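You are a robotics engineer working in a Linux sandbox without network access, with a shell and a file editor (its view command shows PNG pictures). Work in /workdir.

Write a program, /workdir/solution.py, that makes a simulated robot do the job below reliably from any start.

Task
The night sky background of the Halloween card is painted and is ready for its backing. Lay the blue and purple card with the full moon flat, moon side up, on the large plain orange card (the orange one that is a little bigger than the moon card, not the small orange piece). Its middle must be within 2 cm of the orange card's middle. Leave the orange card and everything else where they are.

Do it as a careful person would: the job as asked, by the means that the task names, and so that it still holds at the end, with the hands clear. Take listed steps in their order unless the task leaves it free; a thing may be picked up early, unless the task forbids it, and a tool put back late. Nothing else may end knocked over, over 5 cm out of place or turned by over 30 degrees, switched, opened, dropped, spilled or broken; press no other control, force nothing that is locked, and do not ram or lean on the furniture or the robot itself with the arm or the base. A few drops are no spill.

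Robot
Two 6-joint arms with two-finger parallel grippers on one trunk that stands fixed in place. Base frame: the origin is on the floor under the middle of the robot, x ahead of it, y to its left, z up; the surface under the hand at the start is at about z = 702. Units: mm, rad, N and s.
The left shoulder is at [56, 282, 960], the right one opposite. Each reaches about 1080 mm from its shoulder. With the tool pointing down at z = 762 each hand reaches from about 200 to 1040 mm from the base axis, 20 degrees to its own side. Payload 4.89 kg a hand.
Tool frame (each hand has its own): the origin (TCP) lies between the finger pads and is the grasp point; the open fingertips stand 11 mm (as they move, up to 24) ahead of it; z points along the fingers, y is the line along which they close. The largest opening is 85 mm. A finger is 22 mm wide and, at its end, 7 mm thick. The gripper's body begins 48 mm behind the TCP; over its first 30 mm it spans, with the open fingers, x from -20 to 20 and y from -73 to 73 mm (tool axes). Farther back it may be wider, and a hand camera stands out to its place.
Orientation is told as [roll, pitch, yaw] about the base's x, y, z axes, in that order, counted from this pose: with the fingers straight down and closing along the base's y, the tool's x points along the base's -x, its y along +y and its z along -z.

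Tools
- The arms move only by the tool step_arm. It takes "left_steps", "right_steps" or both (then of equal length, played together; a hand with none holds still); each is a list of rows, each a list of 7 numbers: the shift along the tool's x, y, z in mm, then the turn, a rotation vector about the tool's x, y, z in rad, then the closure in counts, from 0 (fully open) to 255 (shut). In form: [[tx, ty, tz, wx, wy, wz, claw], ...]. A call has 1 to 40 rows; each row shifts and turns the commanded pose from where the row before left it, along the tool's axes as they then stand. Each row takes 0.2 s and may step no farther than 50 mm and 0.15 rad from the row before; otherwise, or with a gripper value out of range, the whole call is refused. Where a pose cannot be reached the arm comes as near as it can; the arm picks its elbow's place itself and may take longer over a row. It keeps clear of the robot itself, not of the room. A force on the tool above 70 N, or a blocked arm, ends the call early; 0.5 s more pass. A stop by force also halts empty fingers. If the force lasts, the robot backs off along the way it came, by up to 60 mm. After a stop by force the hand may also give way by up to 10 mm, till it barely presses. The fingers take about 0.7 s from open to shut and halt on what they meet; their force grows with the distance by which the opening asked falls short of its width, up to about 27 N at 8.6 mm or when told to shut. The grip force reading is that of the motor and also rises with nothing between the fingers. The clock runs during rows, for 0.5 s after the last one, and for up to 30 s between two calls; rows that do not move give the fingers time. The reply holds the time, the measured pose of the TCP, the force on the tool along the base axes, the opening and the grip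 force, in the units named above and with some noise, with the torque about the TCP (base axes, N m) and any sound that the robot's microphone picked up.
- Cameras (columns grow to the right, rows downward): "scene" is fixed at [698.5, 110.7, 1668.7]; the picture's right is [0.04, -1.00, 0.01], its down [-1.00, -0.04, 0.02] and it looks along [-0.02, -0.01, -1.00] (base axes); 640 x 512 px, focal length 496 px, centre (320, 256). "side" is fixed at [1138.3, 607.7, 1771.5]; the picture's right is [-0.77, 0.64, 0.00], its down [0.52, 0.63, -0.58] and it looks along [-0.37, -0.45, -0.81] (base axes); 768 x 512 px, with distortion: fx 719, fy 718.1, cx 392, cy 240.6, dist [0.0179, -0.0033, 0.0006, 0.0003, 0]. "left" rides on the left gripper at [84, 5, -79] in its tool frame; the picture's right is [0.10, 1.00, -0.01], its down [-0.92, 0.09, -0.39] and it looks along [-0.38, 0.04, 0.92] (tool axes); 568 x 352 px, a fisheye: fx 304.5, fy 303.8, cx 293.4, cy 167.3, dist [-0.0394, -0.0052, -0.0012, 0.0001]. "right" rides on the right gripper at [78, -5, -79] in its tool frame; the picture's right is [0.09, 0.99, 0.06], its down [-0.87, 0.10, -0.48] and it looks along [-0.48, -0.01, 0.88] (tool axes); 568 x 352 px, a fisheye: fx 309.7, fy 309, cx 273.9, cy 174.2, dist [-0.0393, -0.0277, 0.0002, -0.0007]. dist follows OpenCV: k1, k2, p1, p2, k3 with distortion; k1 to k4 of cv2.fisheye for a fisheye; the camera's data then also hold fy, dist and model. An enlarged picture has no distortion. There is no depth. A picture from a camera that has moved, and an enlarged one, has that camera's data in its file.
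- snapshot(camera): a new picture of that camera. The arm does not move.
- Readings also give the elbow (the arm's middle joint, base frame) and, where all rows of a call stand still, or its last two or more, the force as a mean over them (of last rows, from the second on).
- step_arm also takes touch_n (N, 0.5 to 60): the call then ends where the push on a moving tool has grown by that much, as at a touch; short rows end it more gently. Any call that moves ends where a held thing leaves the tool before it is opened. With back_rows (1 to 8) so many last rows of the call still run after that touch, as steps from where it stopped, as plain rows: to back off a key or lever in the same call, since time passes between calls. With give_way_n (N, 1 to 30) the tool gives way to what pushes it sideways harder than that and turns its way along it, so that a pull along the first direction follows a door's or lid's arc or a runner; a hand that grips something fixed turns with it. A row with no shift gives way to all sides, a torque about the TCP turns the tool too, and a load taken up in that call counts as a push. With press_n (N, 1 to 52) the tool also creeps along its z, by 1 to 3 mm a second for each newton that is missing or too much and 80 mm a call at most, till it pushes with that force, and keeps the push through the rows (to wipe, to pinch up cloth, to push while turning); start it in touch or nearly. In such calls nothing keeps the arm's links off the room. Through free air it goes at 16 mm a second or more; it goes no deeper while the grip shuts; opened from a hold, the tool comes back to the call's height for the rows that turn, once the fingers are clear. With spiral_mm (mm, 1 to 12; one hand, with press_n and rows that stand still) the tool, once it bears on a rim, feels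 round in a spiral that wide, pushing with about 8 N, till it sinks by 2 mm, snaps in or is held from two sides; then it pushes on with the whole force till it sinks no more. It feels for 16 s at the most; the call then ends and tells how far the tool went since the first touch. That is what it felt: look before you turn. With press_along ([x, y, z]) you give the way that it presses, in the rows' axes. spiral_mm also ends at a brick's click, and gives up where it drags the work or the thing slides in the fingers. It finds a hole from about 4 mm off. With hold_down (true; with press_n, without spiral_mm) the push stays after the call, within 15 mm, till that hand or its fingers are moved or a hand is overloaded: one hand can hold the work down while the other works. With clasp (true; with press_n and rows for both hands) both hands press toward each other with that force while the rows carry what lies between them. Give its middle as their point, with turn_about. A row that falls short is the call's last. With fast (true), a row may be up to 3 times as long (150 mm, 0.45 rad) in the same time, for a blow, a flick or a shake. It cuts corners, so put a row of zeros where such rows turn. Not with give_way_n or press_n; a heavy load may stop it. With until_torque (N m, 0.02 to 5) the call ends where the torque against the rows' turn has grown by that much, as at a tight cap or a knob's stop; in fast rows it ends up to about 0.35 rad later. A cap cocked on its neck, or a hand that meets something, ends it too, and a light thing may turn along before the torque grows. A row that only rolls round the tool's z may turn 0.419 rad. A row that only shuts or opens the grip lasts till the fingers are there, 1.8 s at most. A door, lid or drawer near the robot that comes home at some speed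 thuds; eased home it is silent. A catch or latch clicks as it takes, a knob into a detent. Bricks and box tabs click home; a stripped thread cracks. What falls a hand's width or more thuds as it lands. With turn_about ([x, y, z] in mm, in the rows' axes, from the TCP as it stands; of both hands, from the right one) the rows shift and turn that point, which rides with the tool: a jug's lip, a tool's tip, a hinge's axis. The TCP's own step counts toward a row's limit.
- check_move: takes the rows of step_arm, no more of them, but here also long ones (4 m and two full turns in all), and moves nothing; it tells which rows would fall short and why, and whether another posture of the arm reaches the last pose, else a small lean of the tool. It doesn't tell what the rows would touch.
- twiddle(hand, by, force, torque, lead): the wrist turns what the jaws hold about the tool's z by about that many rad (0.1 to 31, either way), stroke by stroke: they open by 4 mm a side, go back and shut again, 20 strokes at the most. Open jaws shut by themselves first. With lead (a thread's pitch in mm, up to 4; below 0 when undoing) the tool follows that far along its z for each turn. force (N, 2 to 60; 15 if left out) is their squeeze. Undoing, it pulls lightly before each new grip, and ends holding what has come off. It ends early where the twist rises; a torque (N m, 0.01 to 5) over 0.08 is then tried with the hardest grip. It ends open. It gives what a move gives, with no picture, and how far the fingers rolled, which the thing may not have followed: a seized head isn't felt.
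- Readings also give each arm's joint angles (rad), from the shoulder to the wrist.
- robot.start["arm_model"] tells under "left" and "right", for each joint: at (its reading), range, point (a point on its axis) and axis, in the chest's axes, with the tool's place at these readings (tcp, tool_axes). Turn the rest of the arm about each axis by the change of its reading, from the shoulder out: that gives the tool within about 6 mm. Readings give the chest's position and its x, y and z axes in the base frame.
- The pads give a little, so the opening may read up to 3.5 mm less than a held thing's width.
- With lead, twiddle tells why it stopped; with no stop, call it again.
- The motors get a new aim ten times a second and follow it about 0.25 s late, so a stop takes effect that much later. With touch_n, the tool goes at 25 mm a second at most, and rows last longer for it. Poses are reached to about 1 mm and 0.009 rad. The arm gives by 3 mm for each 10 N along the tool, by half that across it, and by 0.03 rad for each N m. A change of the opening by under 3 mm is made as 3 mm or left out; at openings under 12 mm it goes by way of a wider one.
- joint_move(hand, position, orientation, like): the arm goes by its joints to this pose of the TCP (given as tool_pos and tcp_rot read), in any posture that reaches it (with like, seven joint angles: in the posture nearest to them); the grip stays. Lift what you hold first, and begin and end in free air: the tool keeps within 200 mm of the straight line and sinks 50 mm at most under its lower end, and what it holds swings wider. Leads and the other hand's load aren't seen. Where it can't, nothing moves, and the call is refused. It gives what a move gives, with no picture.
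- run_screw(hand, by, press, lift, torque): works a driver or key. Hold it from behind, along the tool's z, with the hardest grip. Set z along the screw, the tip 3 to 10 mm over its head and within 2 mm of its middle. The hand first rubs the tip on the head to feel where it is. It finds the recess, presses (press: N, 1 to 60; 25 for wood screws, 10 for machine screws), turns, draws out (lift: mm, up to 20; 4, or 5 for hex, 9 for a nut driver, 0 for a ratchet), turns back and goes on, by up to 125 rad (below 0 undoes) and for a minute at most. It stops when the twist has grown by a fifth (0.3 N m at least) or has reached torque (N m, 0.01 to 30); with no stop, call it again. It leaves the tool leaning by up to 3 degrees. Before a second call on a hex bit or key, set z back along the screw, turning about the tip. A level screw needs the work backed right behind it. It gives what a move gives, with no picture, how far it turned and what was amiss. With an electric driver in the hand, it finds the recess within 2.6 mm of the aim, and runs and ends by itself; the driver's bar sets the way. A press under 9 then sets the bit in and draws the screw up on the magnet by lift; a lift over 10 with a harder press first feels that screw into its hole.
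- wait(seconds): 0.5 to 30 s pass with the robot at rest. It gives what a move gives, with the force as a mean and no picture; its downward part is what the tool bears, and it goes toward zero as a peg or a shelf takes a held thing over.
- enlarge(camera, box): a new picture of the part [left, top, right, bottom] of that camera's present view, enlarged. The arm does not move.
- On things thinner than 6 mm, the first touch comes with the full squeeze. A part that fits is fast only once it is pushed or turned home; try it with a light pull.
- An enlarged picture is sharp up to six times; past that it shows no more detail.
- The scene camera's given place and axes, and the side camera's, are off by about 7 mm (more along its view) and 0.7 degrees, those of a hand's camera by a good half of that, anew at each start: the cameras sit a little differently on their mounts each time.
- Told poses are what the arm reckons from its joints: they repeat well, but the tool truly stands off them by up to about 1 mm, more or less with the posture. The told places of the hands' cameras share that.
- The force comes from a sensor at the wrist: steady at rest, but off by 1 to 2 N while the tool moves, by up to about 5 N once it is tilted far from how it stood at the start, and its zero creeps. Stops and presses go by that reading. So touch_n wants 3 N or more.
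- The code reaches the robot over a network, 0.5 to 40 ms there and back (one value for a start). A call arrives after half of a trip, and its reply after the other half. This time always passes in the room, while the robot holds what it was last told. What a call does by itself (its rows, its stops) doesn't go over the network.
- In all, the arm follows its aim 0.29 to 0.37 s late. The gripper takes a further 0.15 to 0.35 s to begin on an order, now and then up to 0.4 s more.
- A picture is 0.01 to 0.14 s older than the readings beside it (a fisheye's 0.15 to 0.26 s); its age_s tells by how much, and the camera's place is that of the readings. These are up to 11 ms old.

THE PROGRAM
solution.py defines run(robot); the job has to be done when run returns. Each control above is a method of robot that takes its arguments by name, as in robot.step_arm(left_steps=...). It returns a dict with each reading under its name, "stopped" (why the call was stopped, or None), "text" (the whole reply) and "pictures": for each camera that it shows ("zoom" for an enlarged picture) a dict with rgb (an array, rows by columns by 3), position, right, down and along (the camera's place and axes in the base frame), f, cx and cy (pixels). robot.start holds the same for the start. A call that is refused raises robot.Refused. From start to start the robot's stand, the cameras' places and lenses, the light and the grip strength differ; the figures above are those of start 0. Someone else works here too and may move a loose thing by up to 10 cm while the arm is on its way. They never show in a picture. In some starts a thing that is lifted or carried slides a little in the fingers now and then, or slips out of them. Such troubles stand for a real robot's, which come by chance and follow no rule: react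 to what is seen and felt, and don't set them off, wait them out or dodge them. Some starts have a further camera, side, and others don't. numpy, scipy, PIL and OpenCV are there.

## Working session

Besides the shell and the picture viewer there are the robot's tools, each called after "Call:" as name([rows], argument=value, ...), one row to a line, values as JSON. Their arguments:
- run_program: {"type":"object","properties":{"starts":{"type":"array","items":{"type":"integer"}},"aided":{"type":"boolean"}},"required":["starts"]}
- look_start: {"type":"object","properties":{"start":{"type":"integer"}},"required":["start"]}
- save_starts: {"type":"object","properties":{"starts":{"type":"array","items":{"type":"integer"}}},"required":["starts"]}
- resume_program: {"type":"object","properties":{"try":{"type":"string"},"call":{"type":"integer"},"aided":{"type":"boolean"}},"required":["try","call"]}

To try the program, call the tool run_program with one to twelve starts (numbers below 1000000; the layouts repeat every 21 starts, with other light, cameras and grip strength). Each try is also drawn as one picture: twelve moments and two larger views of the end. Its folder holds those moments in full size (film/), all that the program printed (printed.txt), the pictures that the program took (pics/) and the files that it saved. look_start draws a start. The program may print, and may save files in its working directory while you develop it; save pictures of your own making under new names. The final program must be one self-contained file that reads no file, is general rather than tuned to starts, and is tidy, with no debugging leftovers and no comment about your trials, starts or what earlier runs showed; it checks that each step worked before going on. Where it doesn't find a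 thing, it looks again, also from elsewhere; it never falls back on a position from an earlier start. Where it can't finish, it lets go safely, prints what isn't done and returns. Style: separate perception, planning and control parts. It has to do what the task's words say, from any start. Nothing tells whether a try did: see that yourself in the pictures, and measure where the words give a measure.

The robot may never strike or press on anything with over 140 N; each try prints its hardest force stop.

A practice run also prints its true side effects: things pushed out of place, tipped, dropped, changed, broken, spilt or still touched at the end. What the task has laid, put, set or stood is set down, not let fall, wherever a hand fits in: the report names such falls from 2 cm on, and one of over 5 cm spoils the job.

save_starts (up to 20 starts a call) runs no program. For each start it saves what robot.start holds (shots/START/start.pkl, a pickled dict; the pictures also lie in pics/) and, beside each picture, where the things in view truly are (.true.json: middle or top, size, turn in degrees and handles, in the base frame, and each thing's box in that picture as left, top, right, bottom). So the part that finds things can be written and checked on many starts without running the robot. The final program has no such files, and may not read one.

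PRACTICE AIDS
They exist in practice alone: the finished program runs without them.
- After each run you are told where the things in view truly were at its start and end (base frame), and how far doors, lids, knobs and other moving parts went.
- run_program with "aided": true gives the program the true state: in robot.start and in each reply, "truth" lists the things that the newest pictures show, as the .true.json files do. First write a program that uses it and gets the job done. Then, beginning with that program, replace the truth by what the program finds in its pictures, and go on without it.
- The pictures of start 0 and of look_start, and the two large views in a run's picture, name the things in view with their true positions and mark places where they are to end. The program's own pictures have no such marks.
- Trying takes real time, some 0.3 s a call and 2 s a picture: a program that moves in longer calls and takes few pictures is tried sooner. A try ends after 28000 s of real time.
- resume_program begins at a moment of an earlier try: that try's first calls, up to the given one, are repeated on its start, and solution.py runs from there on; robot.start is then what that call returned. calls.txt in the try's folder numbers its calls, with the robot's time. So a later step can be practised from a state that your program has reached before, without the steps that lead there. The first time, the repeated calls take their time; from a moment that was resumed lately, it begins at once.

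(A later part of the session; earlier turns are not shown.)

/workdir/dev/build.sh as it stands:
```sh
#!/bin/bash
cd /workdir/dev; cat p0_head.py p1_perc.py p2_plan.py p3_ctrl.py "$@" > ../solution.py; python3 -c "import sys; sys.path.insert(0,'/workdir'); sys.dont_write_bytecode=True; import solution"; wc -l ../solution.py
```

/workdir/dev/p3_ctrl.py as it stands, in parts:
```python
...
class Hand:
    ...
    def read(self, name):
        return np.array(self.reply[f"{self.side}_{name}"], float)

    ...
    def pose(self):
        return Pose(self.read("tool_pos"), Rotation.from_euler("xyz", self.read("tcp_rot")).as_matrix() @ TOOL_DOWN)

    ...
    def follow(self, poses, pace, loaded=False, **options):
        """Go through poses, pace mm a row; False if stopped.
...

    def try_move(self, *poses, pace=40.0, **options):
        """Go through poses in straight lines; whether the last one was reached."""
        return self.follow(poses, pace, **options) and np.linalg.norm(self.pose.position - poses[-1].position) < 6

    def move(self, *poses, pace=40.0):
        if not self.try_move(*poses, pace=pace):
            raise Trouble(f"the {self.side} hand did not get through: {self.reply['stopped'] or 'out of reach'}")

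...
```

```bash
cd /workdir/dev; cat p1_perc.py
```

```text
# -------------------------------------------------------------- perception

CARD_ASPECT = 1.29
SMALLEST_CARD = 95          # long side; the small orange piece is well below this
LARGEST_CARD = 200


class View:
    """A picture and its camera. mount is the camera's error: shift, then turn."""

    def __init__(self, picture, camera, mount=np.zeros(6)):
        self.picture, self.camera = picture, camera
        told = np.array([picture["right"], picture["down"], picture["along"]], float)
        self.position = np.asarray(picture["position"], float) + mount[:3] @ told
        self.axes = Rotation.from_rotvec(mount[3:]).as_matrix() @ told
        self.focal = np.array([picture["f"], picture.get("fy", picture["f"])], float)
        self.centre = np.array([picture["cx"], picture["cy"]], float) - 0.5
        self.fisheye = picture.get("model") == "fisheye"
        self.dist = np.asarray(picture.get("dist", np.zeros(5)), float)

    def remounted(self, mount):
        return View(self.picture, self.camera, mount)

    def pixels(self, points):
        """Where points show in the picture; far outside it if they are out of view."""
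        x, y, z = np.moveaxis((points - self.position) @ self.axes.T, -1, 0)
        radius = np.hypot(x, y) + 1e-9
        angle = np.arctan2(radius, z)
        k = self.dist
        if self.fisheye:
            gain = angle * np.polyval([k[3], k[2], k[1], k[0], 1], angle ** 2) / radius
            u, v = x * gain, y * gain
        else:
            x, y = x / np.maximum(z, 1), y / np.maximum(z, 1)
            r2 = x * x + y * y
            gain = np.polyval([k[4], k[1], k[0], 1], r2)
            u = x * gain + 2 * k[2] * x * y + k[3] * (r2 + 2 * x * x)
            v = y * gain + 2 * k[3] * x * y + k[2] * (r2 + 2 * y * y)
        pixels = np.stack([u, v], -1) * self.focal + self.centre
        return np.where((angle < 1.05)[..., None], pixels, -1e4)

    def rays(self, pixels):
        flat = ((np.reshape(pixels, (-1, 1, 2)) - self.centre) / self.focal).astype(float)
        undistort = cv2.fisheye.undistortPoints if self.fisheye else cv2.undistortPoints
        rays = at_height(undistort(flat, np.eye(3), self.dist)[:, 0], 1) @ self.axes
        return rays / np.linalg.norm(rays, axis=1, keepdims=True)

    def on_level(self, pixels, z):
        rays = self.rays(pixels)
        return (self.position + rays * (z - self.position[2]) / rays[:, 2:])[:, :2]

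    def colours(self, xy, z):
        """The colours at a grid of places on a level; NaN out of view."""
        pixels = self.pixels(at_height(xy, z)).astype(np.float32)
        return cv2.remap(np.asarray(self.picture["rgb"], np.float32), pixels, None,
                         cv2.INTER_LINEAR, borderValue=(np.nan,) * 3)


@dataclass(frozen=True)
class Paint:
    """A colour, told by how far one mix of red, green and blue exceeds another."""
    more: tuple
    less: tuple
    levels: tuple           # thresholds on purity, in the order they are tried
    has_moon: bool

    def excess(self, rgb):
        return rgb @ np.subtract(self.more, self.less).astype(np.float32)

    def purity(self, rgb):
        return self.excess(rgb) / (rgb @ np.add(self.more, self.less).astype(np.float32) + 30)

    def ends(self, inside, outside):
        """Whether two colours can meet at the card's own rim, not at that of a card on top."""
        faint = min(self.levels)
        return (self.purity(inside) > max(0.6 * faint, self.purity(outside) + 0.4 * faint)
                and (self.has_moon or NIGHT_SKY.purity(outside) < 0.04))


NIGHT_SKY = Paint((0, 0, 1), (0.35, 0.65, 0), (0.08, 0.13, 0.04), True)
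ORANGE = Paint((1, 0, 0), (0, 0.7, 0.3), (0.28, 0.35, 0.22), False)


def grid(middle, reach, pitch):
    steps = np.arange(-reach, reach + pitch / 2, pitch)
    return np.stack(np.meshgrid(steps, steps), -1) + middle


def shows_moon(rgb, blob, hull):
    """Whether a blue blob encloses a bright round spot."""
    brightness = rgb.mean(-1)
    bright = hull & ~blob & (brightness > 1.25 * np.median(brightness[blob]))
    radius = cv2.distanceTransform(bright.astype(np.uint8), cv2.DIST_L2, 3).max()
    return np.pi * radius ** 2 > 0.02 * hull.sum()


def patches(view, paint, z, middle, reach, pitch=2.0):
    """The outlines of the patches of a paint on a level, the largest first."""
    places = grid(middle, reach, pitch)
    rgb = cv2.GaussianBlur(np.nan_to_num(view.colours(places, z)), (0, 0), 0.8)
    for level in paint.levels:
        mask = (paint.purity(rgb) > level).astype(np.uint8)
        mask = cv2.morphologyEx(mask, cv2.MORPH_OPEN, np.ones((3, 3), np.uint8))
        _, labels, stats, _ = cv2.connectedComponentsWithStats(mask)
        areas = stats[1:, cv2.CC_STAT_AREA] * pitch ** 2
        for index in np.argsort(-areas)[:np.sum(areas > 2000)]:
            blob = labels == index + 1
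            outline = cv2.convexHull(cv2.findNonZero(blob.astype(np.uint8)))
            hull = cv2.fillConvexPoly(np.zeros_like(mask), outline, 1) > 0
            if not paint.has_moon or shows_moon(rgb, blob, hull):
                yield places[0, 0] + pitch * outline[:, 0]


def box_around(outline, z, yaw=None):
    """The rectangle around an outline: the smallest one, unless its yaw is given."""
    if yaw is None:
        _, (a, b), degrees = cv2.minAreaRect(outline.astype(np.float32))
        yaw = rad(degrees + 90 * (b > a))
    frame = Card(np.zeros(2), fold(yaw), 0, 0, z)
    low, high = frame.own(outline).min(0), frame.own(outline).max(0)
    return Card(frame.place((low + high) / 2), frame.yaw, *(high - low + 2), z)


def completions(outline, like):
    """Ways in which a card of known size may extend beyond the part that shows."""
    yaw = box_around(outline, like.z).yaw
    for part in (box_around(outline, like.z, y) for y in (yaw, yaw + np.pi / 2, like.yaw)):
        missing = like.half - part.half
        if missing.min() > -8:
            for shift in product(*[(-m, m) if m > 5 else (0,) for m in missing]):
                yield replace(like, middle=part.place(shift), yaw=part.yaw)


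def outline_points(view, paint, card, search):
    """Where the paint ends, looked for across each side: places and their sides' normals."""
    across = np.arange(-search - 5, search + 5.01, 0.5)
    found, normals = [], []
    for normal in np.array([[1, 0], [0, 1], [-1, 0], [0, -1]]):
        tangent = normal[::-1]
        feet = card.half * (normal + np.outer(np.linspace(-0.9, 0.9, 100), tangent))
        places = card.place(feet[:, None] + np.outer(across, normal))
        rgb = view.colours(places, card.z).reshape(20, 5, -1, 3).mean(1)
        places = places.reshape(20, 5, -1, 2).mean(1)
        fall = -gaussian_filter1d(paint.excess(rgb), 2.0, axis=1, order=1, mode="nearest")
        fall = np.nan_to_num(fall)
        for row, i in enumerate(fall[:, 10:-10].argmax(1) + 10):
            before, peak, after = fall[row, i - 1:i + 2]
            inside, outside = rgb[row, i - 9:i - 3].mean(0), rgb[row, i + 4:i + 10].mean(0)
            if peak > max(before, after) and paint.ends(inside, outside):
                offset = 0.25 * (before - after) / (before - 2 * peak + after)
                found.append(places[row, i] + offset * normal @ card.axes)
                normals.append(normal)
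    return np.reshape(found, (-1, 2)), np.reshape(normals, (-1, 2))


def outline_errors(card, points, normals):
    return (card.own(points) * normals).sum(1) - np.abs(normals) @ card.half


@dataclass(frozen=True)
class Sighting:
    """A card fitted to its outline in one view."""
    card: Card
    view: View
    pixels: np.ndarray
    normals: np.ndarray


def fit_card(view, paint, card, keep_size):
    """Fit a rough card to the outline in a view; None if too little of it shows."""
    def varied(x):
        size = {} if keep_size else dict(length=x[3], width=x[4])
        return replace(card, middle=x[:2], yaw=x[2], **size)

    for search in (12, 6, 3):
        points, normals = outline_points(view, paint, card, search)
        if len(points) < 25:
            return None
        guess = [*card.middle, card.yaw, card.length, card.width][:3 if keep_size else 5]
        card = varied(least_squares(lambda x: outline_errors(varied(x), points, normals), guess,
                                    loss="cauchy", f_scale=search / 5, x_scale="jac").x)
    good = np.abs(outline_errors(card, points, normals)) < 2.0
    ends = np.array([(normals[good] == sign).sum(0) for sign in (1, -1)]) >= 5
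    fixed = ends.any(0).all() if keep_size else ends.all()
    if good.sum() < 28 or not fixed or abs(card.length / card.width - CARD_ASPECT) > 0.25:
        return None
    return Sighting(card, view, view.pixels(at_height(points[good], card.z)), normals[good])


def find_card(view, paint, z, middle, reach):
    """The card of a paint that shows whole within reach of a place, or None."""
    for outline in patches(view, paint, z, middle, reach):
        rough = box_around(outline, z)
        sighting = SMALLEST_CARD < rough.length < LARGEST_CARD and fit_card(view, paint, rough, False)
        if sighting:
            return sighting
    return None


def find_card_again(view, paint, like, reach):
    """A card seen before, which may have moved or be partly hidden, or None."""
    for outline in patches(view, paint, like.z, like.middle, reach):
        sightings = [fit_card(view, paint, guess, True) for guess in completions(outline, like)]
        sightings = [s for s in sightings if s and s.card.depth(outline).min() > -12]
        if sightings:
            return max(sightings, key=lambda s: len(s.pixels)).card
    return None


def find_card_beneath(view, orange, moon):
    """The orange card where the moon card covers most of it, from the rim that shows."""
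    own = grid(0, 140, 1.0)
    places = orange.place(own)
    purity = ORANGE.purity(view.colours(places, orange.z))
    uncovered = (moon.depth(places) < -1) & np.isfinite(purity)
    level = max(np.median(purity[uncovered]) + 0.1, min(ORANGE.levels))
    votes = np.where(purity > level, 1.0, -0.5) * uncovered
    score = cv2.boxFilter(votes, -1, (round(orange.length) | 1, round(orange.width) | 1), normalize=False)
    score = np.where(np.abs(own).max(-1) < 50, score - 5 * np.linalg.norm(own, axis=-1), -np.inf)
    return replace(orange, middle=places[np.unravel_index(score.argmax(), score.shape)])


def still_there(view, card):
    """Whether the blue in a close view lies where the moon card was seen before."""
    places = grid(card.middle, 180, 3.0)
    blue = NIGHT_SKY.purity(cv2.blur(np.nan_to_num(view.colours(places, card.z)), (3, 3))) > 0.11
    inside = card.depth(places[blue]) > -8
    return inside.sum() > 100 and inside.mean() > 0.9


def adjust(sightings, z=None):
    """The card and the cameras' mount errors that agree best with all sightings.

    Returns the card, the errors by camera and the misfit of the worst sighting.
    """
    cameras = sorted({s.view.camera for s in sightings})
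    spread = np.array([np.array([4, 4, 6, 0.007, 0.007, 0.007]) * (1 if c in ("left", "right") else 1.8)
                       for c in cameras])
    first = sightings[0].card

    def unpack(x):
        card = Card(x[:2], x[2], x[3], x[4], x[5] if z is None else z)
        return card, dict(zip(cameras, x[6:].reshape(-1, 6) * spread))

    def misfits(x):
        card, mounts = unpack(x)
        for s in sightings:
            points = s.view.remounted(mounts[s.view.camera]).on_level(s.pixels, card.z)
            yield outline_errors(card, points, s.normals * np.sign(np.cos(s.card.yaw - first.yaw)))

    def errors(x):
        return np.concatenate([*misfits(x), x[6:], [(x[5] - first.z) / 200]])

    guess = np.r_[first.middle, first.yaw, first.length, first.width, first.z, np.zeros(spread.size)]
    best = least_squares(errors, guess, x_scale="jac").x
    return (*unpack(best), max(np.sqrt(np.mean(m ** 2)) for m in misfits(best)))


def edge_strips(view, edge, z, depths, span):
    """Colour profiles across an edge, one for each 10 mm of the span along it."""
    count = int((span[1] - span[0]) / 10)
    alongs = np.linspace(*span, count * 5)
    rgb = view.colours(edge.place(depths[None, :], alongs[:, None]), z)
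    return alongs.reshape(count, 5).mean(1), rgb.reshape(count, 5, -1, 3).mean(1)


def best_line(edge, alongs, depths, strength, slopes):
    """The straight edge through the most strength (strips by depths), and that strength."""
    pitch = depths[1] - depths[0]
    sums = np.array([np.mean([np.interp(depths + slope * a, depths, row, 0, 0)
                              for a, row in zip(alongs, strength)], 0) for slope in slopes])
    which, i = np.unravel_index(sums.argmax(), sums.shape)
    near = np.abs(depths - (depths[i] + slopes[which] * alongs[:, None])) < 2.5 * pitch
    weights = (strength * near) ** 2 + 1e-12
    slope, depth = np.polyfit(alongs, weights @ depths / weights.sum(1), 1, w=weights.sum(1) ** 0.25)
    return Edge(edge.place(depth, 0.0), edge.yaw - np.arctan(slope)), sums[which, i]


def find_mat_edge(view, guess, z, search, span):
    """The line where the bare table gives way to the black mat; None if it doesn't show."""
    depths = np.arange(*search, 1.0)
    alongs, rgb = edge_strips(view, guess, z, depths, span)
    brightness = rgb.mean(-1)
    fall = -gaussian_filter1d(brightness, 1.5, axis=1, order=1)
    before, after = np.roll(brightness, 5, 1), np.roll(brightness, -5, 1)
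    strength = np.nan_to_num(np.maximum(fall, 0) / (before + 20) * (after < 0.4 * before))
    edge, score = best_line(guess, alongs, depths, strength, np.arange(-0.35, 0.35, 0.007))
    return edge if score > 0.04 else None


def bare_mat_border(view, mat, z, span):
    """The places along the mat's edge at which a hand's breadth of its black border lies bare."""
    depths = np.arange(-20.0, 20.0)
    alongs, rgb = edge_strips(view, mat, z, depths, span)
    brightness = rgb.mean(-1)
    black = brightness[:, depths > 9].mean(1) < 0.45 * brightness[:, depths < -6].mean(1)
    return alongs[np.convolve(black, np.ones(9), "same") > 8.5]


def find_table_edge(views, guess, z, search, span):
    """The line where the table's top ends; only that one is in the same place in all views."""
    depths = np.arange(*search, 1.0)
    changes = []
    for view in views:
        alongs, rgb = edge_strips(view, guess, z, depths, span)
        change = np.linalg.norm(gaussian_filter1d(np.log(rgb + 15), 1.5, axis=1, order=1), axis=-1)
        changes.append(np.ma.masked_invalid(change / (change + 0.05)))
    changes = np.ma.stack(changes)
    strength = changes.min(0).filled(0) * (changes.count(0) >= 2)
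    edge, score = best_line(guess, alongs, depths, strength, np.arange(-0.2, 0.2, 0.005))
    return edge if score > 0.15 else None
```

```bash
cd /workdir/dev; sed -e 's/ M\[.*gh\[[^]]*\]//' ../runs/015_start0/log.txt | cut -c1-200 | sed -n 22,60p; grep -h check_move ../runs/015_*/log.txt | cut -c1-200
```

```text
   21 snapshot left 
   22 snapshot scene 
   23 32.9s l  p[937.9, 229.6, 877.9] F[0.1, -0.4, -0.1] o85.2 q4 0.337 RF-0.2  
   24 snapshot left 
  SURVEY M [955.9 228.8] y60.1 err[-0.1  0.8] 0 O [0.3 0.9] -0 mat -114.8 2.2 gap -224 tab 75.8 2.1 size [131.5 101.9] [137.2 107.1] [[101.0, 131.0], [107.0, 137.0]] z 702.1
   25 36.8s r  p[772.8, -106.8, 872.6] F[0.1, 0.1, 0.0] o85.2 q4 1.155 RF0.0  
   26 snapshot right 
   27 38.5s r  p[835.7, -69.8, 741.7] F[0.4, 0.0, 0.7] o55.9 q4 0.862 RF0.7  
   28 41.3s r {'touch': 3.5} p[836.1, -69.0, 727.0] F[0.0, -0.1, 0.6] o56.4 q4 0.874 RF0.6  (right hand): the force on the tool changed by as mu
   29 43.5s r {'press': 20.0} p[837.5, -69.1, 727.2] F[0.1, -1.3, 19.2] o54.8 q4 0.874 RF19.2  
Step: drag the card to the mat's edge
   30 45.3s l  p[957.6, 228.6, 745.0] F[-0.1, -0.2, -0.3] o56.4 q4 0.99 RF19.3  
   31 48.4s l {'touch': 3.5} p[958.0, 228.7, 729.4] F[0.1, -0.7, 1.4] o56.4 q4 0.99 RF19.3  (left hand): the force on the tool changed by as muc
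   32 snapshot left 
   33 55.6s l {'press': 5.0} p[855.4, 157.4, 729.1] F[1.2, 0.8, 5.0] o56.4 q4 1.346 RF19.1  
   34 56.6s l  p[854.5, 156.6, 756.2] F[-0.4, -0.5, -0.8] o56.4 q4 1.354 RF18.7  
   35 58.9s l  p[833.3, 158.9, 872.3] F[-0.1, -0.5, -0.3] o85.2 q4 0.977 RF19.0  
   36 snapshot left 
  LOOK M [854.1 159.4] y38.0 err[0.1 0.4] 0 O [0.3 0.9] -0 mat -115.6 2.6 gap -124 dev [1.4 0.7] 1
Step: drag the card off the mat
   37 60.4s l  p[874.9, 160.4, 744.2] F[-0.1, -0.7, -0.2] o56.4 q4 1.25 RF19.5  
   38 63.3s l {'touch': 3.5} p[876.9, 160.4, 729.7] F[0.0, -0.6, 1.8] o56.4 q4 1.248 RF19.0  (left hand): the force on the tool changed by as muc
   39 snapshot left 
   40 71.9s l {'press': 5.0} p[727.6, 154.0, 723.8] F[2.7, -0.1, 5.5] o56.4 q4 1.744 RF19.0  
   41 73.0s l  p[727.4, 153.9, 751.5] F[0.1, -0.4, -0.5] o56.4 q4 1.747 RF18.6  
   42 75.8s l  p[701.8, 153.8, 871.9] F[0.5, -0.1, -0.4] o85.2 q4 1.487 RF19.1  
   43 snapshot left 
  LOOK M [709.4 153. ] y37.5 err[0.4 0. ] -0 O [0.3 0.9] -0 mat -117.6 2.6 gap 23 dev [-12.7  -0.3] -1
   44 77.6s r  p[836.1, -68.8, 755.3] F[0.1, 0.6, 0.0] o56.4 q4 0.874 RF0.0  
Trouble: the right hand did not get through: out of reach
   45 78.7s r  p[836.3, -68.8, 795.5] F[-0.2, 0.1, -0.5] o56.4 q4 0.857 RF-0.5  
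   46 81.7s r  p[639.7, -411.3, 933.8] F[0.7, 0.1, 0.2] o56.4 q4 1.789 RF0.2  
   47 84.0s l  p[689.4, 153.2, 872.3] F[0.5, 0.2, -0.2] o85.2 q4 1.529 RF-0.3  
   48 snapshot left 
  LOOK M [709.3 152.9] y37.6 err[ 0.3 -0.1] -0 O [0.3 0.9] -0 mat -116.6 2.5 gap 22 dev [-0.  -0.1] 0
Step: straighten the card
   49 86.4s l  p[731.4, 87.1, 735.7] F[-0.1, 0.0, 0.2] o56.4 q4 1.41 RF-0.2  
   50 88.9s l {'touch': 3.5} p[732.0, 87.0, 721.8] F[0.3, -0.3, 0.5] o56.4 q4 1.41 RF-0.4  (left hand): the force on the tool changed by as muc
   51 snapshot left 
   66 check_move left hand would fall short: row 7 (row 7: the arm would meet the robot's body; short by 34.0 mm and 0.0 rad; another posture of the arm reaches the la  M[586, 270, 702] y-7 t0 [702, 7
   67 check_move every row is in reach  M[586, 270, 702] y-7 t0 [702, 702] O[640, -33] y-7
   73 check_move every row is in reach  M[639, 257, 813] y3 t0 [813, 814] O[695, -29] y3
   63 check_move left hand would fall short: row 7 (row 7: the arm would meet the robot's body; short by 27.0 mm and 0.0 rad; another posture of the arm reaches the la  M[556, 169, 762] y-3 t0 [762, 7
   64 check_move every row is in reach  M[556, 169, 762] y-3 t0 [762, 762] O[637, -123] y-3
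   65 check_move every row is in reach  M[527, 14, 715] y13 t0 [715, 715] O[561, -197] y13
   75 check_move left hand would fall short: row 4, 5, 6, 7, 8, 9, 10 (row 4: the arm would meet the robot's body; short by 19.0 mm and 0.017 rad; another posture of t  M[484, 136, 840] y-7 t0 [840, 8
   76 check_move left hand would fall short: row 5, 6, 7, 8, 9, 10 (row 5: the arm would meet the robot's body; short by 53.0 mm and 0.035 rad; another posture of the   M[484, 136, 840] y-7 t0 [840, 8
   77 check_move left hand would fall short: row 5, 6, 7, 8, 9, 10, 11, 12, 13, 14, 15, 16, 17, 18, 19 (row 5: the arm would meet the robot's body; short by 19.0 mm an  M[484, 136, 840] y-7 t0 [840, 8
   78 check_move every row is in reach  M[484, 136, 840] y-7 t0 [840, 840] O[527, -199] y-7
   63 check_move left hand would fall short: row 3, 4, 5, 6, 7, 8, 9, 10, 11, 12, 13, 14, 15, 16, 17 (row 3: the arm would meet the robot's body; short by 20.0 mm and   M[498, 273, 788] y2 t0 [788, 78
   64 check_move left hand would fall short: row 4, 5, 6, 7, 8, 9, 10, 11, 12, 13, 14, 15, 16, 17 (row 4: the arm would meet the robot's body; short by 47.0 mm and 0.0  M[498, 273, 788] y2 t0 [788, 78
   65 check_move left hand would fall short: row 6, 7, 8, 9, 10, 11, 12, 13, 14, 15, 16, 17 (row 6: the arm would meet the robot's body; short by 13.0 mm and 0.0 rad;   M[498, 273, 788] y2 t0 [788, 78
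   66 check_move every row is in reach  M[498, 273, 788] y2 t0 [788, 788] O[581, 5] y2
```

```bash
cd /workdir/dev; python3 - <<'E'
s=open('p3_ctrl.py').read()
old=s[s.index('    def try_move('):s.index('    def move(')]
new='''    def is_at(self, pose):
        return np.linalg.norm(self.pose.position - pose.position) < 6

    def try_move(self, *poses, pace=40.0, **options):
        """Go through poses in straight lines; whether the last one was reached.

        An arm that was pressing ends short by what it had given, and makes that up.
        """
        through = self.follow(poses, pace, **options)
        if through and not self.is_at(poses[-1]):
            through = self.follow(poses[-1:], pace, **options)
        return through and self.is_at(poses[-1])

'''
open('p3_ctrl.py','w').write(s.replace(old,new))
E
./build.sh dbg.py
```

```text
1319 ../solution.py
```

Call:
run_program(starts=[1,8,11,13,16,19,20], aided=true)

```text
start 1: the program ran to its end; ended at 120 s after 73 calls; force stops 0; side effects: none; picture: runs/016_start1/film.png
truly, at the start (base frame, mm): night sky card middle [1008.0, -5.0, 799.0], turned -35.0 degrees; orange backing card middle [686.0, -251.0, 793.0], turned -99.0 degrees; black cardstock strip middle [872.0, -499.0, 793.0], its own corners [[859.0, -447.0, 793.0], [864.0, -553.0, 793.0], [886.0, -552.0, 793.0], [876.0, -446.0, 793.0]], 100% lying open; purple ink pad lid middle [952.0, -352.0, 813.0], turned -64.0 degrees; white card blank middle [903.0, 250.0, 793.0], turned -84.0 degrees; purple ink pad middle [952.0, -352.0, 806.0], turned -64.0 degrees; black cardstock sheet middle [906.0, -498.0, 793.0], its own corners [[876.0, -446.0, 793.0], [886.0, -552.0, 793.0], [932.0, -549.0, 793.0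], [927.0, -444.0, 793.0]], 100% lying open
truly, at the end (base frame, mm): night sky card middle [906.0, -70.0, 799.0], turned -48.0 degrees; orange backing card middle [686.0, -251.0, 793.0], turned -99.0 degrees; glass craft board middle [1029.0, -120.0, 796.0], turned -90.0 degrees; circle punch lever middle [885.0, -691.0, 850.0], turned to -0.0 degrees (shut 0.0, open 7.0); punch ram middle [868.0, -685.0, 828.0], slid to -0.0 (shut 0.0, open 9.0); fine paint brush middle [1047.0, -177.0, 802.0], turned 32.0 degrees; paper pumpkin middle [1036.0, -205.0, 800.0], turned -90.0 degrees; circle punch middle [886.0, -691.0, 826.0], turned -110.0 degrees; paper ghost middle [1015.0, -247.0, 799.0], turned -90.0 degrees; black cardstock strip middle [872.0, -499.0, 793.0], its own corners [[859.0, -447.0, 793.0], [864.0, -553.0, 793.0], [886.0, -552.0, 793.0], [876.0, -446.0, 793.0]], 100% lying open; white card blank middle [903.0, 250.0, 793.0], turned -84.0 degrees; paper skeleton middle [1069.0, -220.0, 800.0], turned -90.0 degrees; silver card strip middle [890.0, -781.0, 793.0], turned -94.0 degrees; black cardstock sheet middle [906.0, -498.0, 793.0], its own corners [[876.0, -446.0, 793.0], [886.0, -552.0, 793.0], [932.0, -549.0, 793.0], [927.0, -444.0, 793.0]], 100% lying open; bat die middle [1052.0, -267.0, 800.0], turned -90.0 degrees; black card blank middle [974.0, 256.0, 793.0], turned -122.0 degrees
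truly, parts that move: circle punch lever turns from 0 (shut) to 7 (open) degrees: -0 at the start, -0 to -0 on the way, -0 at the end; punch ram slides from 0 (shut) to 9 (open) mm: -0 at the start, -0 to -0 on the way, -0 at the end
Trouble: the moon card is out of reach
Trouble: the moon card is out of reach
Trouble: the moon card is out of reach
Not done: the moon card has not been laid on the middle of the orange card.

start 8: the program ran to its end; ended at 183 s after 95 calls; force stops 0; side effects: none; picture: runs/016_start8/film.png
truly, at the start (base frame, mm): night sky card middle [1045.0, 231.0, 870.0], turned -53.0 degrees; orange backing card middle [686.0, -42.0, 863.0], turned -85.0 degrees
truly, at the end (base frame, mm): night sky card middle [679.0, -43.0, 863.0], turned -85.0 degrees; orange backing card middle [686.0, -42.0, 863.0], turned -85.0 degrees; punch ram middle [910.0, -463.0, 900.0], slid to -0.0 (shut 0.0, open 10.0); circle punch lever middle [930.0, -465.0, 925.0], turned to -0.0 degrees (shut 0.0, open 7.0); black cardstock strip middle [910.0, -319.0, 863.0], its own corners [[893.0, -262.0, 863.0], [903.0, -378.0, 863.0], [927.0, -376.0, 863.0], [912.0, -260.0, 863.0]], 100% lying open; circle punch middle [931.0, -465.0, 898.0], turned -97.0 degrees; black cardstock sheet middle [947.0, -316.0, 863.0], its own corners [[912.0, -260.0, 863.0], [927.0, -376.0, 863.0], [977.0, -372.0, 863.0], [968.0, -256.0, 863.0]], 100% lying open; yellow card strip middle [939.0, -567.0, 863.0], turned -85.0 degrees; purple ink pad lid middle [992.0, -154.0, 886.0], turned -62.0 degrees; purple ink pad middle [992.0, -154.0, 877.0], turned -62.0 degrees; silver card strip middle [940.0, -628.0, 863.0], turned -92.0 degrees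; glue tape runner middle [1026.0, -344.0, 872.0], turned 89.0 degrees; white pencil middle [1048.0, -124.0, 873.0], turned 137.0 degrees; paper ghost middle [1057.0, -37.0, 870.0], turned -88.0 degrees; paper pumpkin middle [1079.0, 11.0, 870.0], turned -88.0 degrees; crossbones die middle [1083.0, -88.0, 870.0], turned -88.0 degrees
truly, parts that move: punch ram slides from 0 (shut) to 10 (open) mm: -0 at the start, -0 to -0 on the way, -0 at the end; circle punch lever turns from 0 (shut) to 7 (open) degrees: -0 at the start, -0 to -0 on the way, -0 at the end
Done: the moon card lies on the orange card, 8 mm from its middle.

start 11: the program ran to its end; ended at 213 s after 116 calls; force stops 0; side effects: none; picture: runs/016_start11/film.png
truly, at the start (base frame, mm): night sky card middle [1041.0, 175.0, 904.0], turned -78.0 degrees; orange backing card middle [705.0, -105.0, 897.0], turned -82.0 degrees; white card blank middle [906.0, 444.0, 897.0], turned -85.0 degrees
truly, at the end (base frame, mm): night sky card middle [705.0, -106.0, 898.0], turned -82.0 degrees; orange backing card middle [708.0, -104.0, 897.0], turned -82.0 degrees; black cardstock strip middle [936.0, -374.0, 897.0], its own corners [[916.0, -318.0, 897.0], [932.0, -434.0, 897.0], [956.0, -430.0, 897.0], [935.0, -316.0, 897.0]], 100% lying open; purple ink pad lid middle [1009.0, -206.0, 921.0], turned -59.0 degrees; black cardstock sheet middle [973.0, -369.0, 897.0], its own corners [[935.0, -316.0, 897.0], [956.0, -430.0, 897.0], [1006.0, -424.0, 897.0], [990.0, -308.0, 897.0]], 100% lying open; purple ink pad middle [1009.0, -206.0, 912.0], turned -59.0 degrees; yellow card strip middle [978.0, -621.0, 897.0], turned -82.0 degrees; punch ram middle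 [1046.0, -546.0, 936.0], slid to -0.0 (shut 0.0, open 10.0); circle punch lever middle [1062.0, -556.0, 961.0], turned to -0.0 degrees (shut 0.0, open 7.0); silver card strip middle [982.0, -681.0, 897.0], turned -89.0 degrees; white pencil middle [1063.0, -173.0, 908.0], turned 140.0 degrees; paper ghost middle [1067.0, -85.0, 904.0], turned -85.0 degrees; circle punch middle [1063.0, -557.0, 934.0], turned -122.0 degrees; paper pumpkin middle [1087.0, -37.0, 904.0], turned -85.0 degrees; crossbones die middle [1096.0, -135.0, 904.0], turned -85.0 degrees; fine paint brush middle [1095.0, -5.0, 908.0], turned 37.0 degrees
truly, parts that move: punch ram slides from 0 (shut) to 10 (open) mm: -0 at the start, -0 to -0 on the way, -0 at the end; circle punch lever turns from 0 (shut) to 7 (open) degrees: -0 at the start, -0 to -0 on the way, -0 at the end
Done: the moon card lies on the orange card, 4 mm from its middle.

start 13: the program ran to its end; ended at 220 s after 115 calls; force stops 0; side effects: none; picture: runs/016_start13/film.png
truly, at the start (base frame, mm): night sky card middle [997.0, 14.0, 792.0], turned 122.0 degrees; orange backing card middle [680.0, -218.0, 786.0], turned -85.0 degrees; black cardstock strip middle [855.0, -466.0, 786.0], its own corners [[843.0, -414.0, 786.0], [847.0, -519.0, 786.0], [868.0, -518.0, 786.0], [860.0, -413.0, 786.0]], 100% lying open; purple ink pad lid middle [937.0, -321.0, 806.0], turned -65.0 degrees; purple ink pad middle [937.0, -321.0, 799.0], turned -65.0 degrees; black cardstock sheet middle [889.0, -465.0, 786.0], its own corners [[860.0, -413.0, 786.0], [869.0, -518.0, 786.0], [914.0, -516.0, 786.0], [910.0, -412.0, 786.0]], 100% lying open; punch ram middle [849.0, -574.0, 821.0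], slid to -0.0 (shut 0.0, open 9.0); circle punch lever middle [864.0, -583.0, 843.0], turned to -0.0 degrees (shut 0.0, open 7.0)
truly, at the end (base frame, mm): night sky card middle [675.0, -218.0, 787.0], turned 96.0 degrees; orange backing card middle [680.0, -218.0, 786.0], turned -85.0 degrees; circle punch lever middle [864.0, -583.0, 843.0], turned to -0.0 degrees (shut 0.0, open 7.0); punch ram middle [849.0, -574.0, 821.0], slid to -0.0 (shut 0.0, open 9.0); circle punch middle [865.0, -584.0, 819.0], turned -120.0 degrees; yellow card strip middle [870.0, -691.0, 786.0], turned -88.0 degrees; black cardstock strip middle [855.0, -466.0, 786.0], its own corners [[843.0, -414.0, 786.0], [847.0, -519.0, 786.0], [868.0, -518.0, 786.0], [860.0, -413.0, 786.0]], 100% lying open; purple ink pad lid middle [938.0, -321.0, 806.0], turned -65.0 degrees; silver card strip middle [869.0, -745.0, 786.0], turned -95.0 degrees; purple ink pad middle [938.0, -321.0, 799.0], turned -65.0 degrees; black cardstock sheet middle [889.0, -465.0, 786.0], its own corners [[860.0, -413.0, 786.0], [869.0, -518.0, 786.0], [914.0, -516.0, 786.0], [910.0, -412.0, 786.0]], 100% lying open; white pencil middle [989.0, -297.0, 796.0], turned 135.0 degrees; paper ghost middle [1001.0, -218.0, 793.0], turned -91.0 degrees; paper pumpkin middle [1023.0, -176.0, 793.0], turned -91.0 degrees; crossbones die middle [1022.0, -265.0, 793.0], turned -91.0 degrees; fine paint brush middle [1034.0, -149.0, 796.0], turned 31.0 degrees
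truly, parts that move: punch ram slides from 0 (shut) to 9 (open) mm: -0 at the start, -0 to -0 on the way, -0 at the end; circle punch lever turns from 0 (shut) to 7 (open) degrees: -0 at the start, -0 to -0 on the way, -0 at the end
Done: the moon card lies on the orange card, 5 mm from its middle.

start 16: the program ran to its end; ended at 200 s after 105 calls; force stops 0; side effects: none; picture: runs/016_start16/film.png
truly, at the start (base frame, mm): night sky card middle [981.0, -8.0, 739.0], turned -59.0 degrees; orange backing card middle [627.0, -213.0, 733.0], turned -92.0 degrees; black cardstock strip middle [798.0, -498.0, 733.0], its own corners [[789.0, -443.0, 733.0], [785.0, -551.0, 733.0], [807.0, -552.0, 733.0], [807.0, -444.0, 733.0]], 100% lying open; black cardstock sheet middle [833.0, -499.0, 733.0], its own corners [[807.0, -444.0, 733.0], [807.0, -552.0, 733.0], [854.0, -554.0, 733.0], [859.0, -446.0, 733.0]], 100% lying open; circle punch lever middle [794.0, -650.0, 786.0], turned to -0.0 degrees (shut 0.0, open 7.0); punch ram middle [777.0, -645.0, 765.0], slid to -0.0 (shut 0.0, open 8.0); purple ink pad lid middle [893.0, -355.0, 752.0], turned -70.0 degrees; white card blank middle [908.0, 271.0, 733.0], turned -105.0 degrees; purple ink pad middle [893.0, -355.0, 745.0], turned -70.0 degrees; circle punch middle [795.0, -651.0, 764.0], turned -106.0 degrees; glue tape runner middle [909.0, -539.0, 741.0], turned 32.0 degrees; white pencil middle [948.0, -334.0, 742.0], turned 130.0 degrees; black card blank middle [984.0, 258.0, 734.0], turned -78.0 degrees; yellow card strip middle [796.0, -730.0, 733.0], turned -93.0 degrees
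truly, at the end (base frame, mm): night sky card middle [621.0, -212.0, 734.0], turned -92.0 degrees; orange backing card middle [627.0, -213.0, 733.0], turned -92.0 degrees; circle punch lever middle [794.0, -650.0, 786.0], turned to -0.0 degrees (shut 0.0, open 7.0); punch ram middle [777.0, -645.0, 765.0], slid to -0.0 (shut 0.0, open 8.0); circle punch middle [795.0, -651.0, 764.0], turned -106.0 degrees; black cardstock strip middle [798.0, -498.0, 733.0], its own corners [[789.0, -443.0, 733.0], [785.0, -551.0, 733.0], [807.0, -552.0, 733.0], [807.0, -444.0, 733.0]], 100% lying open; yellow card strip middle [796.0, -730.0, 733.0], turned -93.0 degrees; black cardstock sheet middle [833.0, -499.0, 733.0], its own corners [[807.0, -444.0, 733.0], [807.0, -552.0, 733.0], [854.0, -554.0, 733.0], [859.0, -446.0, 733.0]], 100% lying open; silver card strip middle [790.0, -786.0, 733.0], turned -100.0 degrees; purple ink pad lid middle [893.0, -355.0, 752.0], turned -70.0 degrees; glue tape runner middle [909.0, -539.0, 741.0], turned 32.0 degrees; purple ink pad middle [893.0, -355.0, 745.0], turned -70.0 degrees; white pencil middle [948.0, -334.0, 742.0], turned 130.0 degrees; paper ghost middle [967.0, -255.0, 739.0], turned -96.0 degrees; paper pumpkin middle [993.0, -213.0, 739.0], turned -96.0 degrees; crossbones die middle [985.0, -305.0, 739.0], turned -96.0 degrees
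truly, parts that move: circle punch lever turns from 0 (shut) to 7 (open) degrees: -0 at the start, -0 to -0 on the way, -0 at the end; punch ram slides from 0 (shut) to 8 (open) mm: -0 at the start, -0 to -0 on the way, -0 at the end
Done: the moon card lies on the orange card, 5 mm from its middle.

start 19: the program ran to its end; ended at 198 s after 101 calls; force stops 0; side effects: none; picture: runs/016_start19/film.png
truly, at the start (base frame, mm): night sky card middle [1035.0, 103.0, 795.0], turned -48.0 degrees; orange backing card middle [696.0, -171.0, 789.0], turned -91.0 degrees
truly, at the end (base frame, mm): night sky card middle [691.0, -170.0, 789.0], turned -91.0 degrees; orange backing card middle [696.0, -171.0, 789.0], turned -91.0 degrees; black cardstock strip middle [899.0, -438.0, 789.0], its own corners [[883.0, -382.0, 789.0], [893.0, -496.0, 789.0], [916.0, -495.0, 789.0], [902.0, -380.0, 789.0]], 100% lying open; punch ram middle [983.0, -594.0, 823.0], slid to -0.0 (shut 0.0, open 9.0); circle punch lever middle [1000.0, -586.0, 845.0], turned to -0.0 degrees (shut 0.0, open 7.0); black cardstock sheet middle [936.0, -435.0, 789.0], its own corners [[902.0, -380.0, 789.0], [917.0, -494.0, 789.0], [966.0, -491.0, 789.0], [957.0, -376.0, 789.0]], 100% lying open; yellow card strip middle [928.0, -683.0, 789.0], turned -85.0 degrees; purple ink pad lid middle [981.0, -275.0, 809.0], turned -62.0 degrees; purple ink pad middle [981.0, -275.0, 802.0], turned -62.0 degrees; silver card strip middle [929.0, -743.0, 789.0], turned -92.0 degrees; circle punch middle [1001.0, -585.0, 821.0], turned -63.0 degrees; white pencil middle [1036.0, -246.0, 798.0], turned 137.0 degrees; paper ghost middle [1045.0, -160.0, 795.0], turned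 -88.0 degrees; glue tape runner middle [1039.0, -450.0, 797.0], turned 39.0 degrees; paper pumpkin middle [1067.0, -113.0, 795.0], turned -88.0 degrees; crossbones die middle [1071.0, -210.0, 795.0], turned -88.0 degrees
truly, parts that move: punch ram slides from 0 (shut) to 9 (open) mm: -0 at the start, -0 to -0 on the way, -0 at the end; circle punch lever turns from 0 (shut) to 7 (open) degrees: -0 at the start, -0 to -0 on the way, -0 at the end
Done: the moon card lies on the orange card, 5 mm from its middle.

start 20: the program ran to its end; ended at 206 s after 111 calls; force stops 0; side effects: none; picture: runs/016_start20/film.png
truly, at the start (base frame, mm): night sky card middle [906.0, 158.0, 832.0], turned -68.0 degrees; orange backing card middle [520.0, -87.0, 826.0], turned -78.0 degrees; black cardstock strip middle [721.0, -388.0, 826.0], its own corners [[709.0, -328.0, 826.0], [709.0, -448.0, 826.0], [734.0, -448.0, 826.0], [728.0, -328.0, 826.0]], 100% lying open; purple ink pad lid middle [820.0, -226.0, 847.0], turned -67.0 degrees; purple ink pad middle [820.0, -226.0, 839.0], turned -67.0 degrees; black cardstock sheet middle [760.0, -388.0, 826.0], its own corners [[729.0, -328.0, 826.0], [735.0, -448.0, 826.0], [786.0, -448.0, 826.0], [786.0, -328.0, 826.0]], 100% lying open; white card blank middle [809.0, 456.0, 826.0], turned -79.0 degrees; white pencil middle [879.0, -200.0, 836.0], turned 133.0 degrees
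truly, at the end (base frame, mm): night sky card middle [513.0, -89.0, 826.0], turned -78.0 degrees; orange backing card middle [520.0, -87.0, 826.0], turned -78.0 degrees; punch ram middle [756.0, -529.0, 861.0], slid to -0.0 (shut 0.0, open 9.0); circle punch lever middle [776.0, -532.0, 884.0], turned to -0.0 degrees (shut 0.0, open 7.0); black cardstock strip middle [721.0, -388.0, 826.0], its own corners [[709.0, -328.0, 826.0], [709.0, -448.0, 826.0], [734.0, -448.0, 826.0], [728.0, -328.0, 826.0]], 100% lying open; black cardstock sheet middle [760.0, -388.0, 826.0], its own corners [[729.0, -328.0, 826.0], [735.0, -448.0, 826.0], [786.0, -448.0, 826.0], [786.0, -328.0, 826.0]], 100% lying open; circle punch middle [777.0, -532.0, 859.0], turned -97.0 degrees; yellow card strip middle [730.0, -644.0, 826.0], turned -90.0 degrees; purple ink pad lid middle [820.0, -226.0, 847.0], turned -67.0 degrees; purple ink pad middle [820.0, -226.0, 839.0], turned -67.0 degrees; silver card strip middle [727.0, -706.0, 826.0], turned -97.0 degrees; white pencil middle [879.0, -200.0, 836.0], turned 133.0 degrees; paper ghost middle [896.0, -112.0, 832.0], turned -93.0 degrees; glue tape runner middle [909.0, -401.0, 835.0], turned 31.0 degrees
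truly, parts that move: punch ram slides from 0 (shut) to 9 (open) mm: -0 at the start, -0 to -0 on the way, -0 at the end; circle punch lever turns from 0 (shut) to 7 (open) degrees: -0 at the start, -0 to -0 on the way, -0 at the end
Done: the moon card lies on the orange card, 6 mm from its middle.
```

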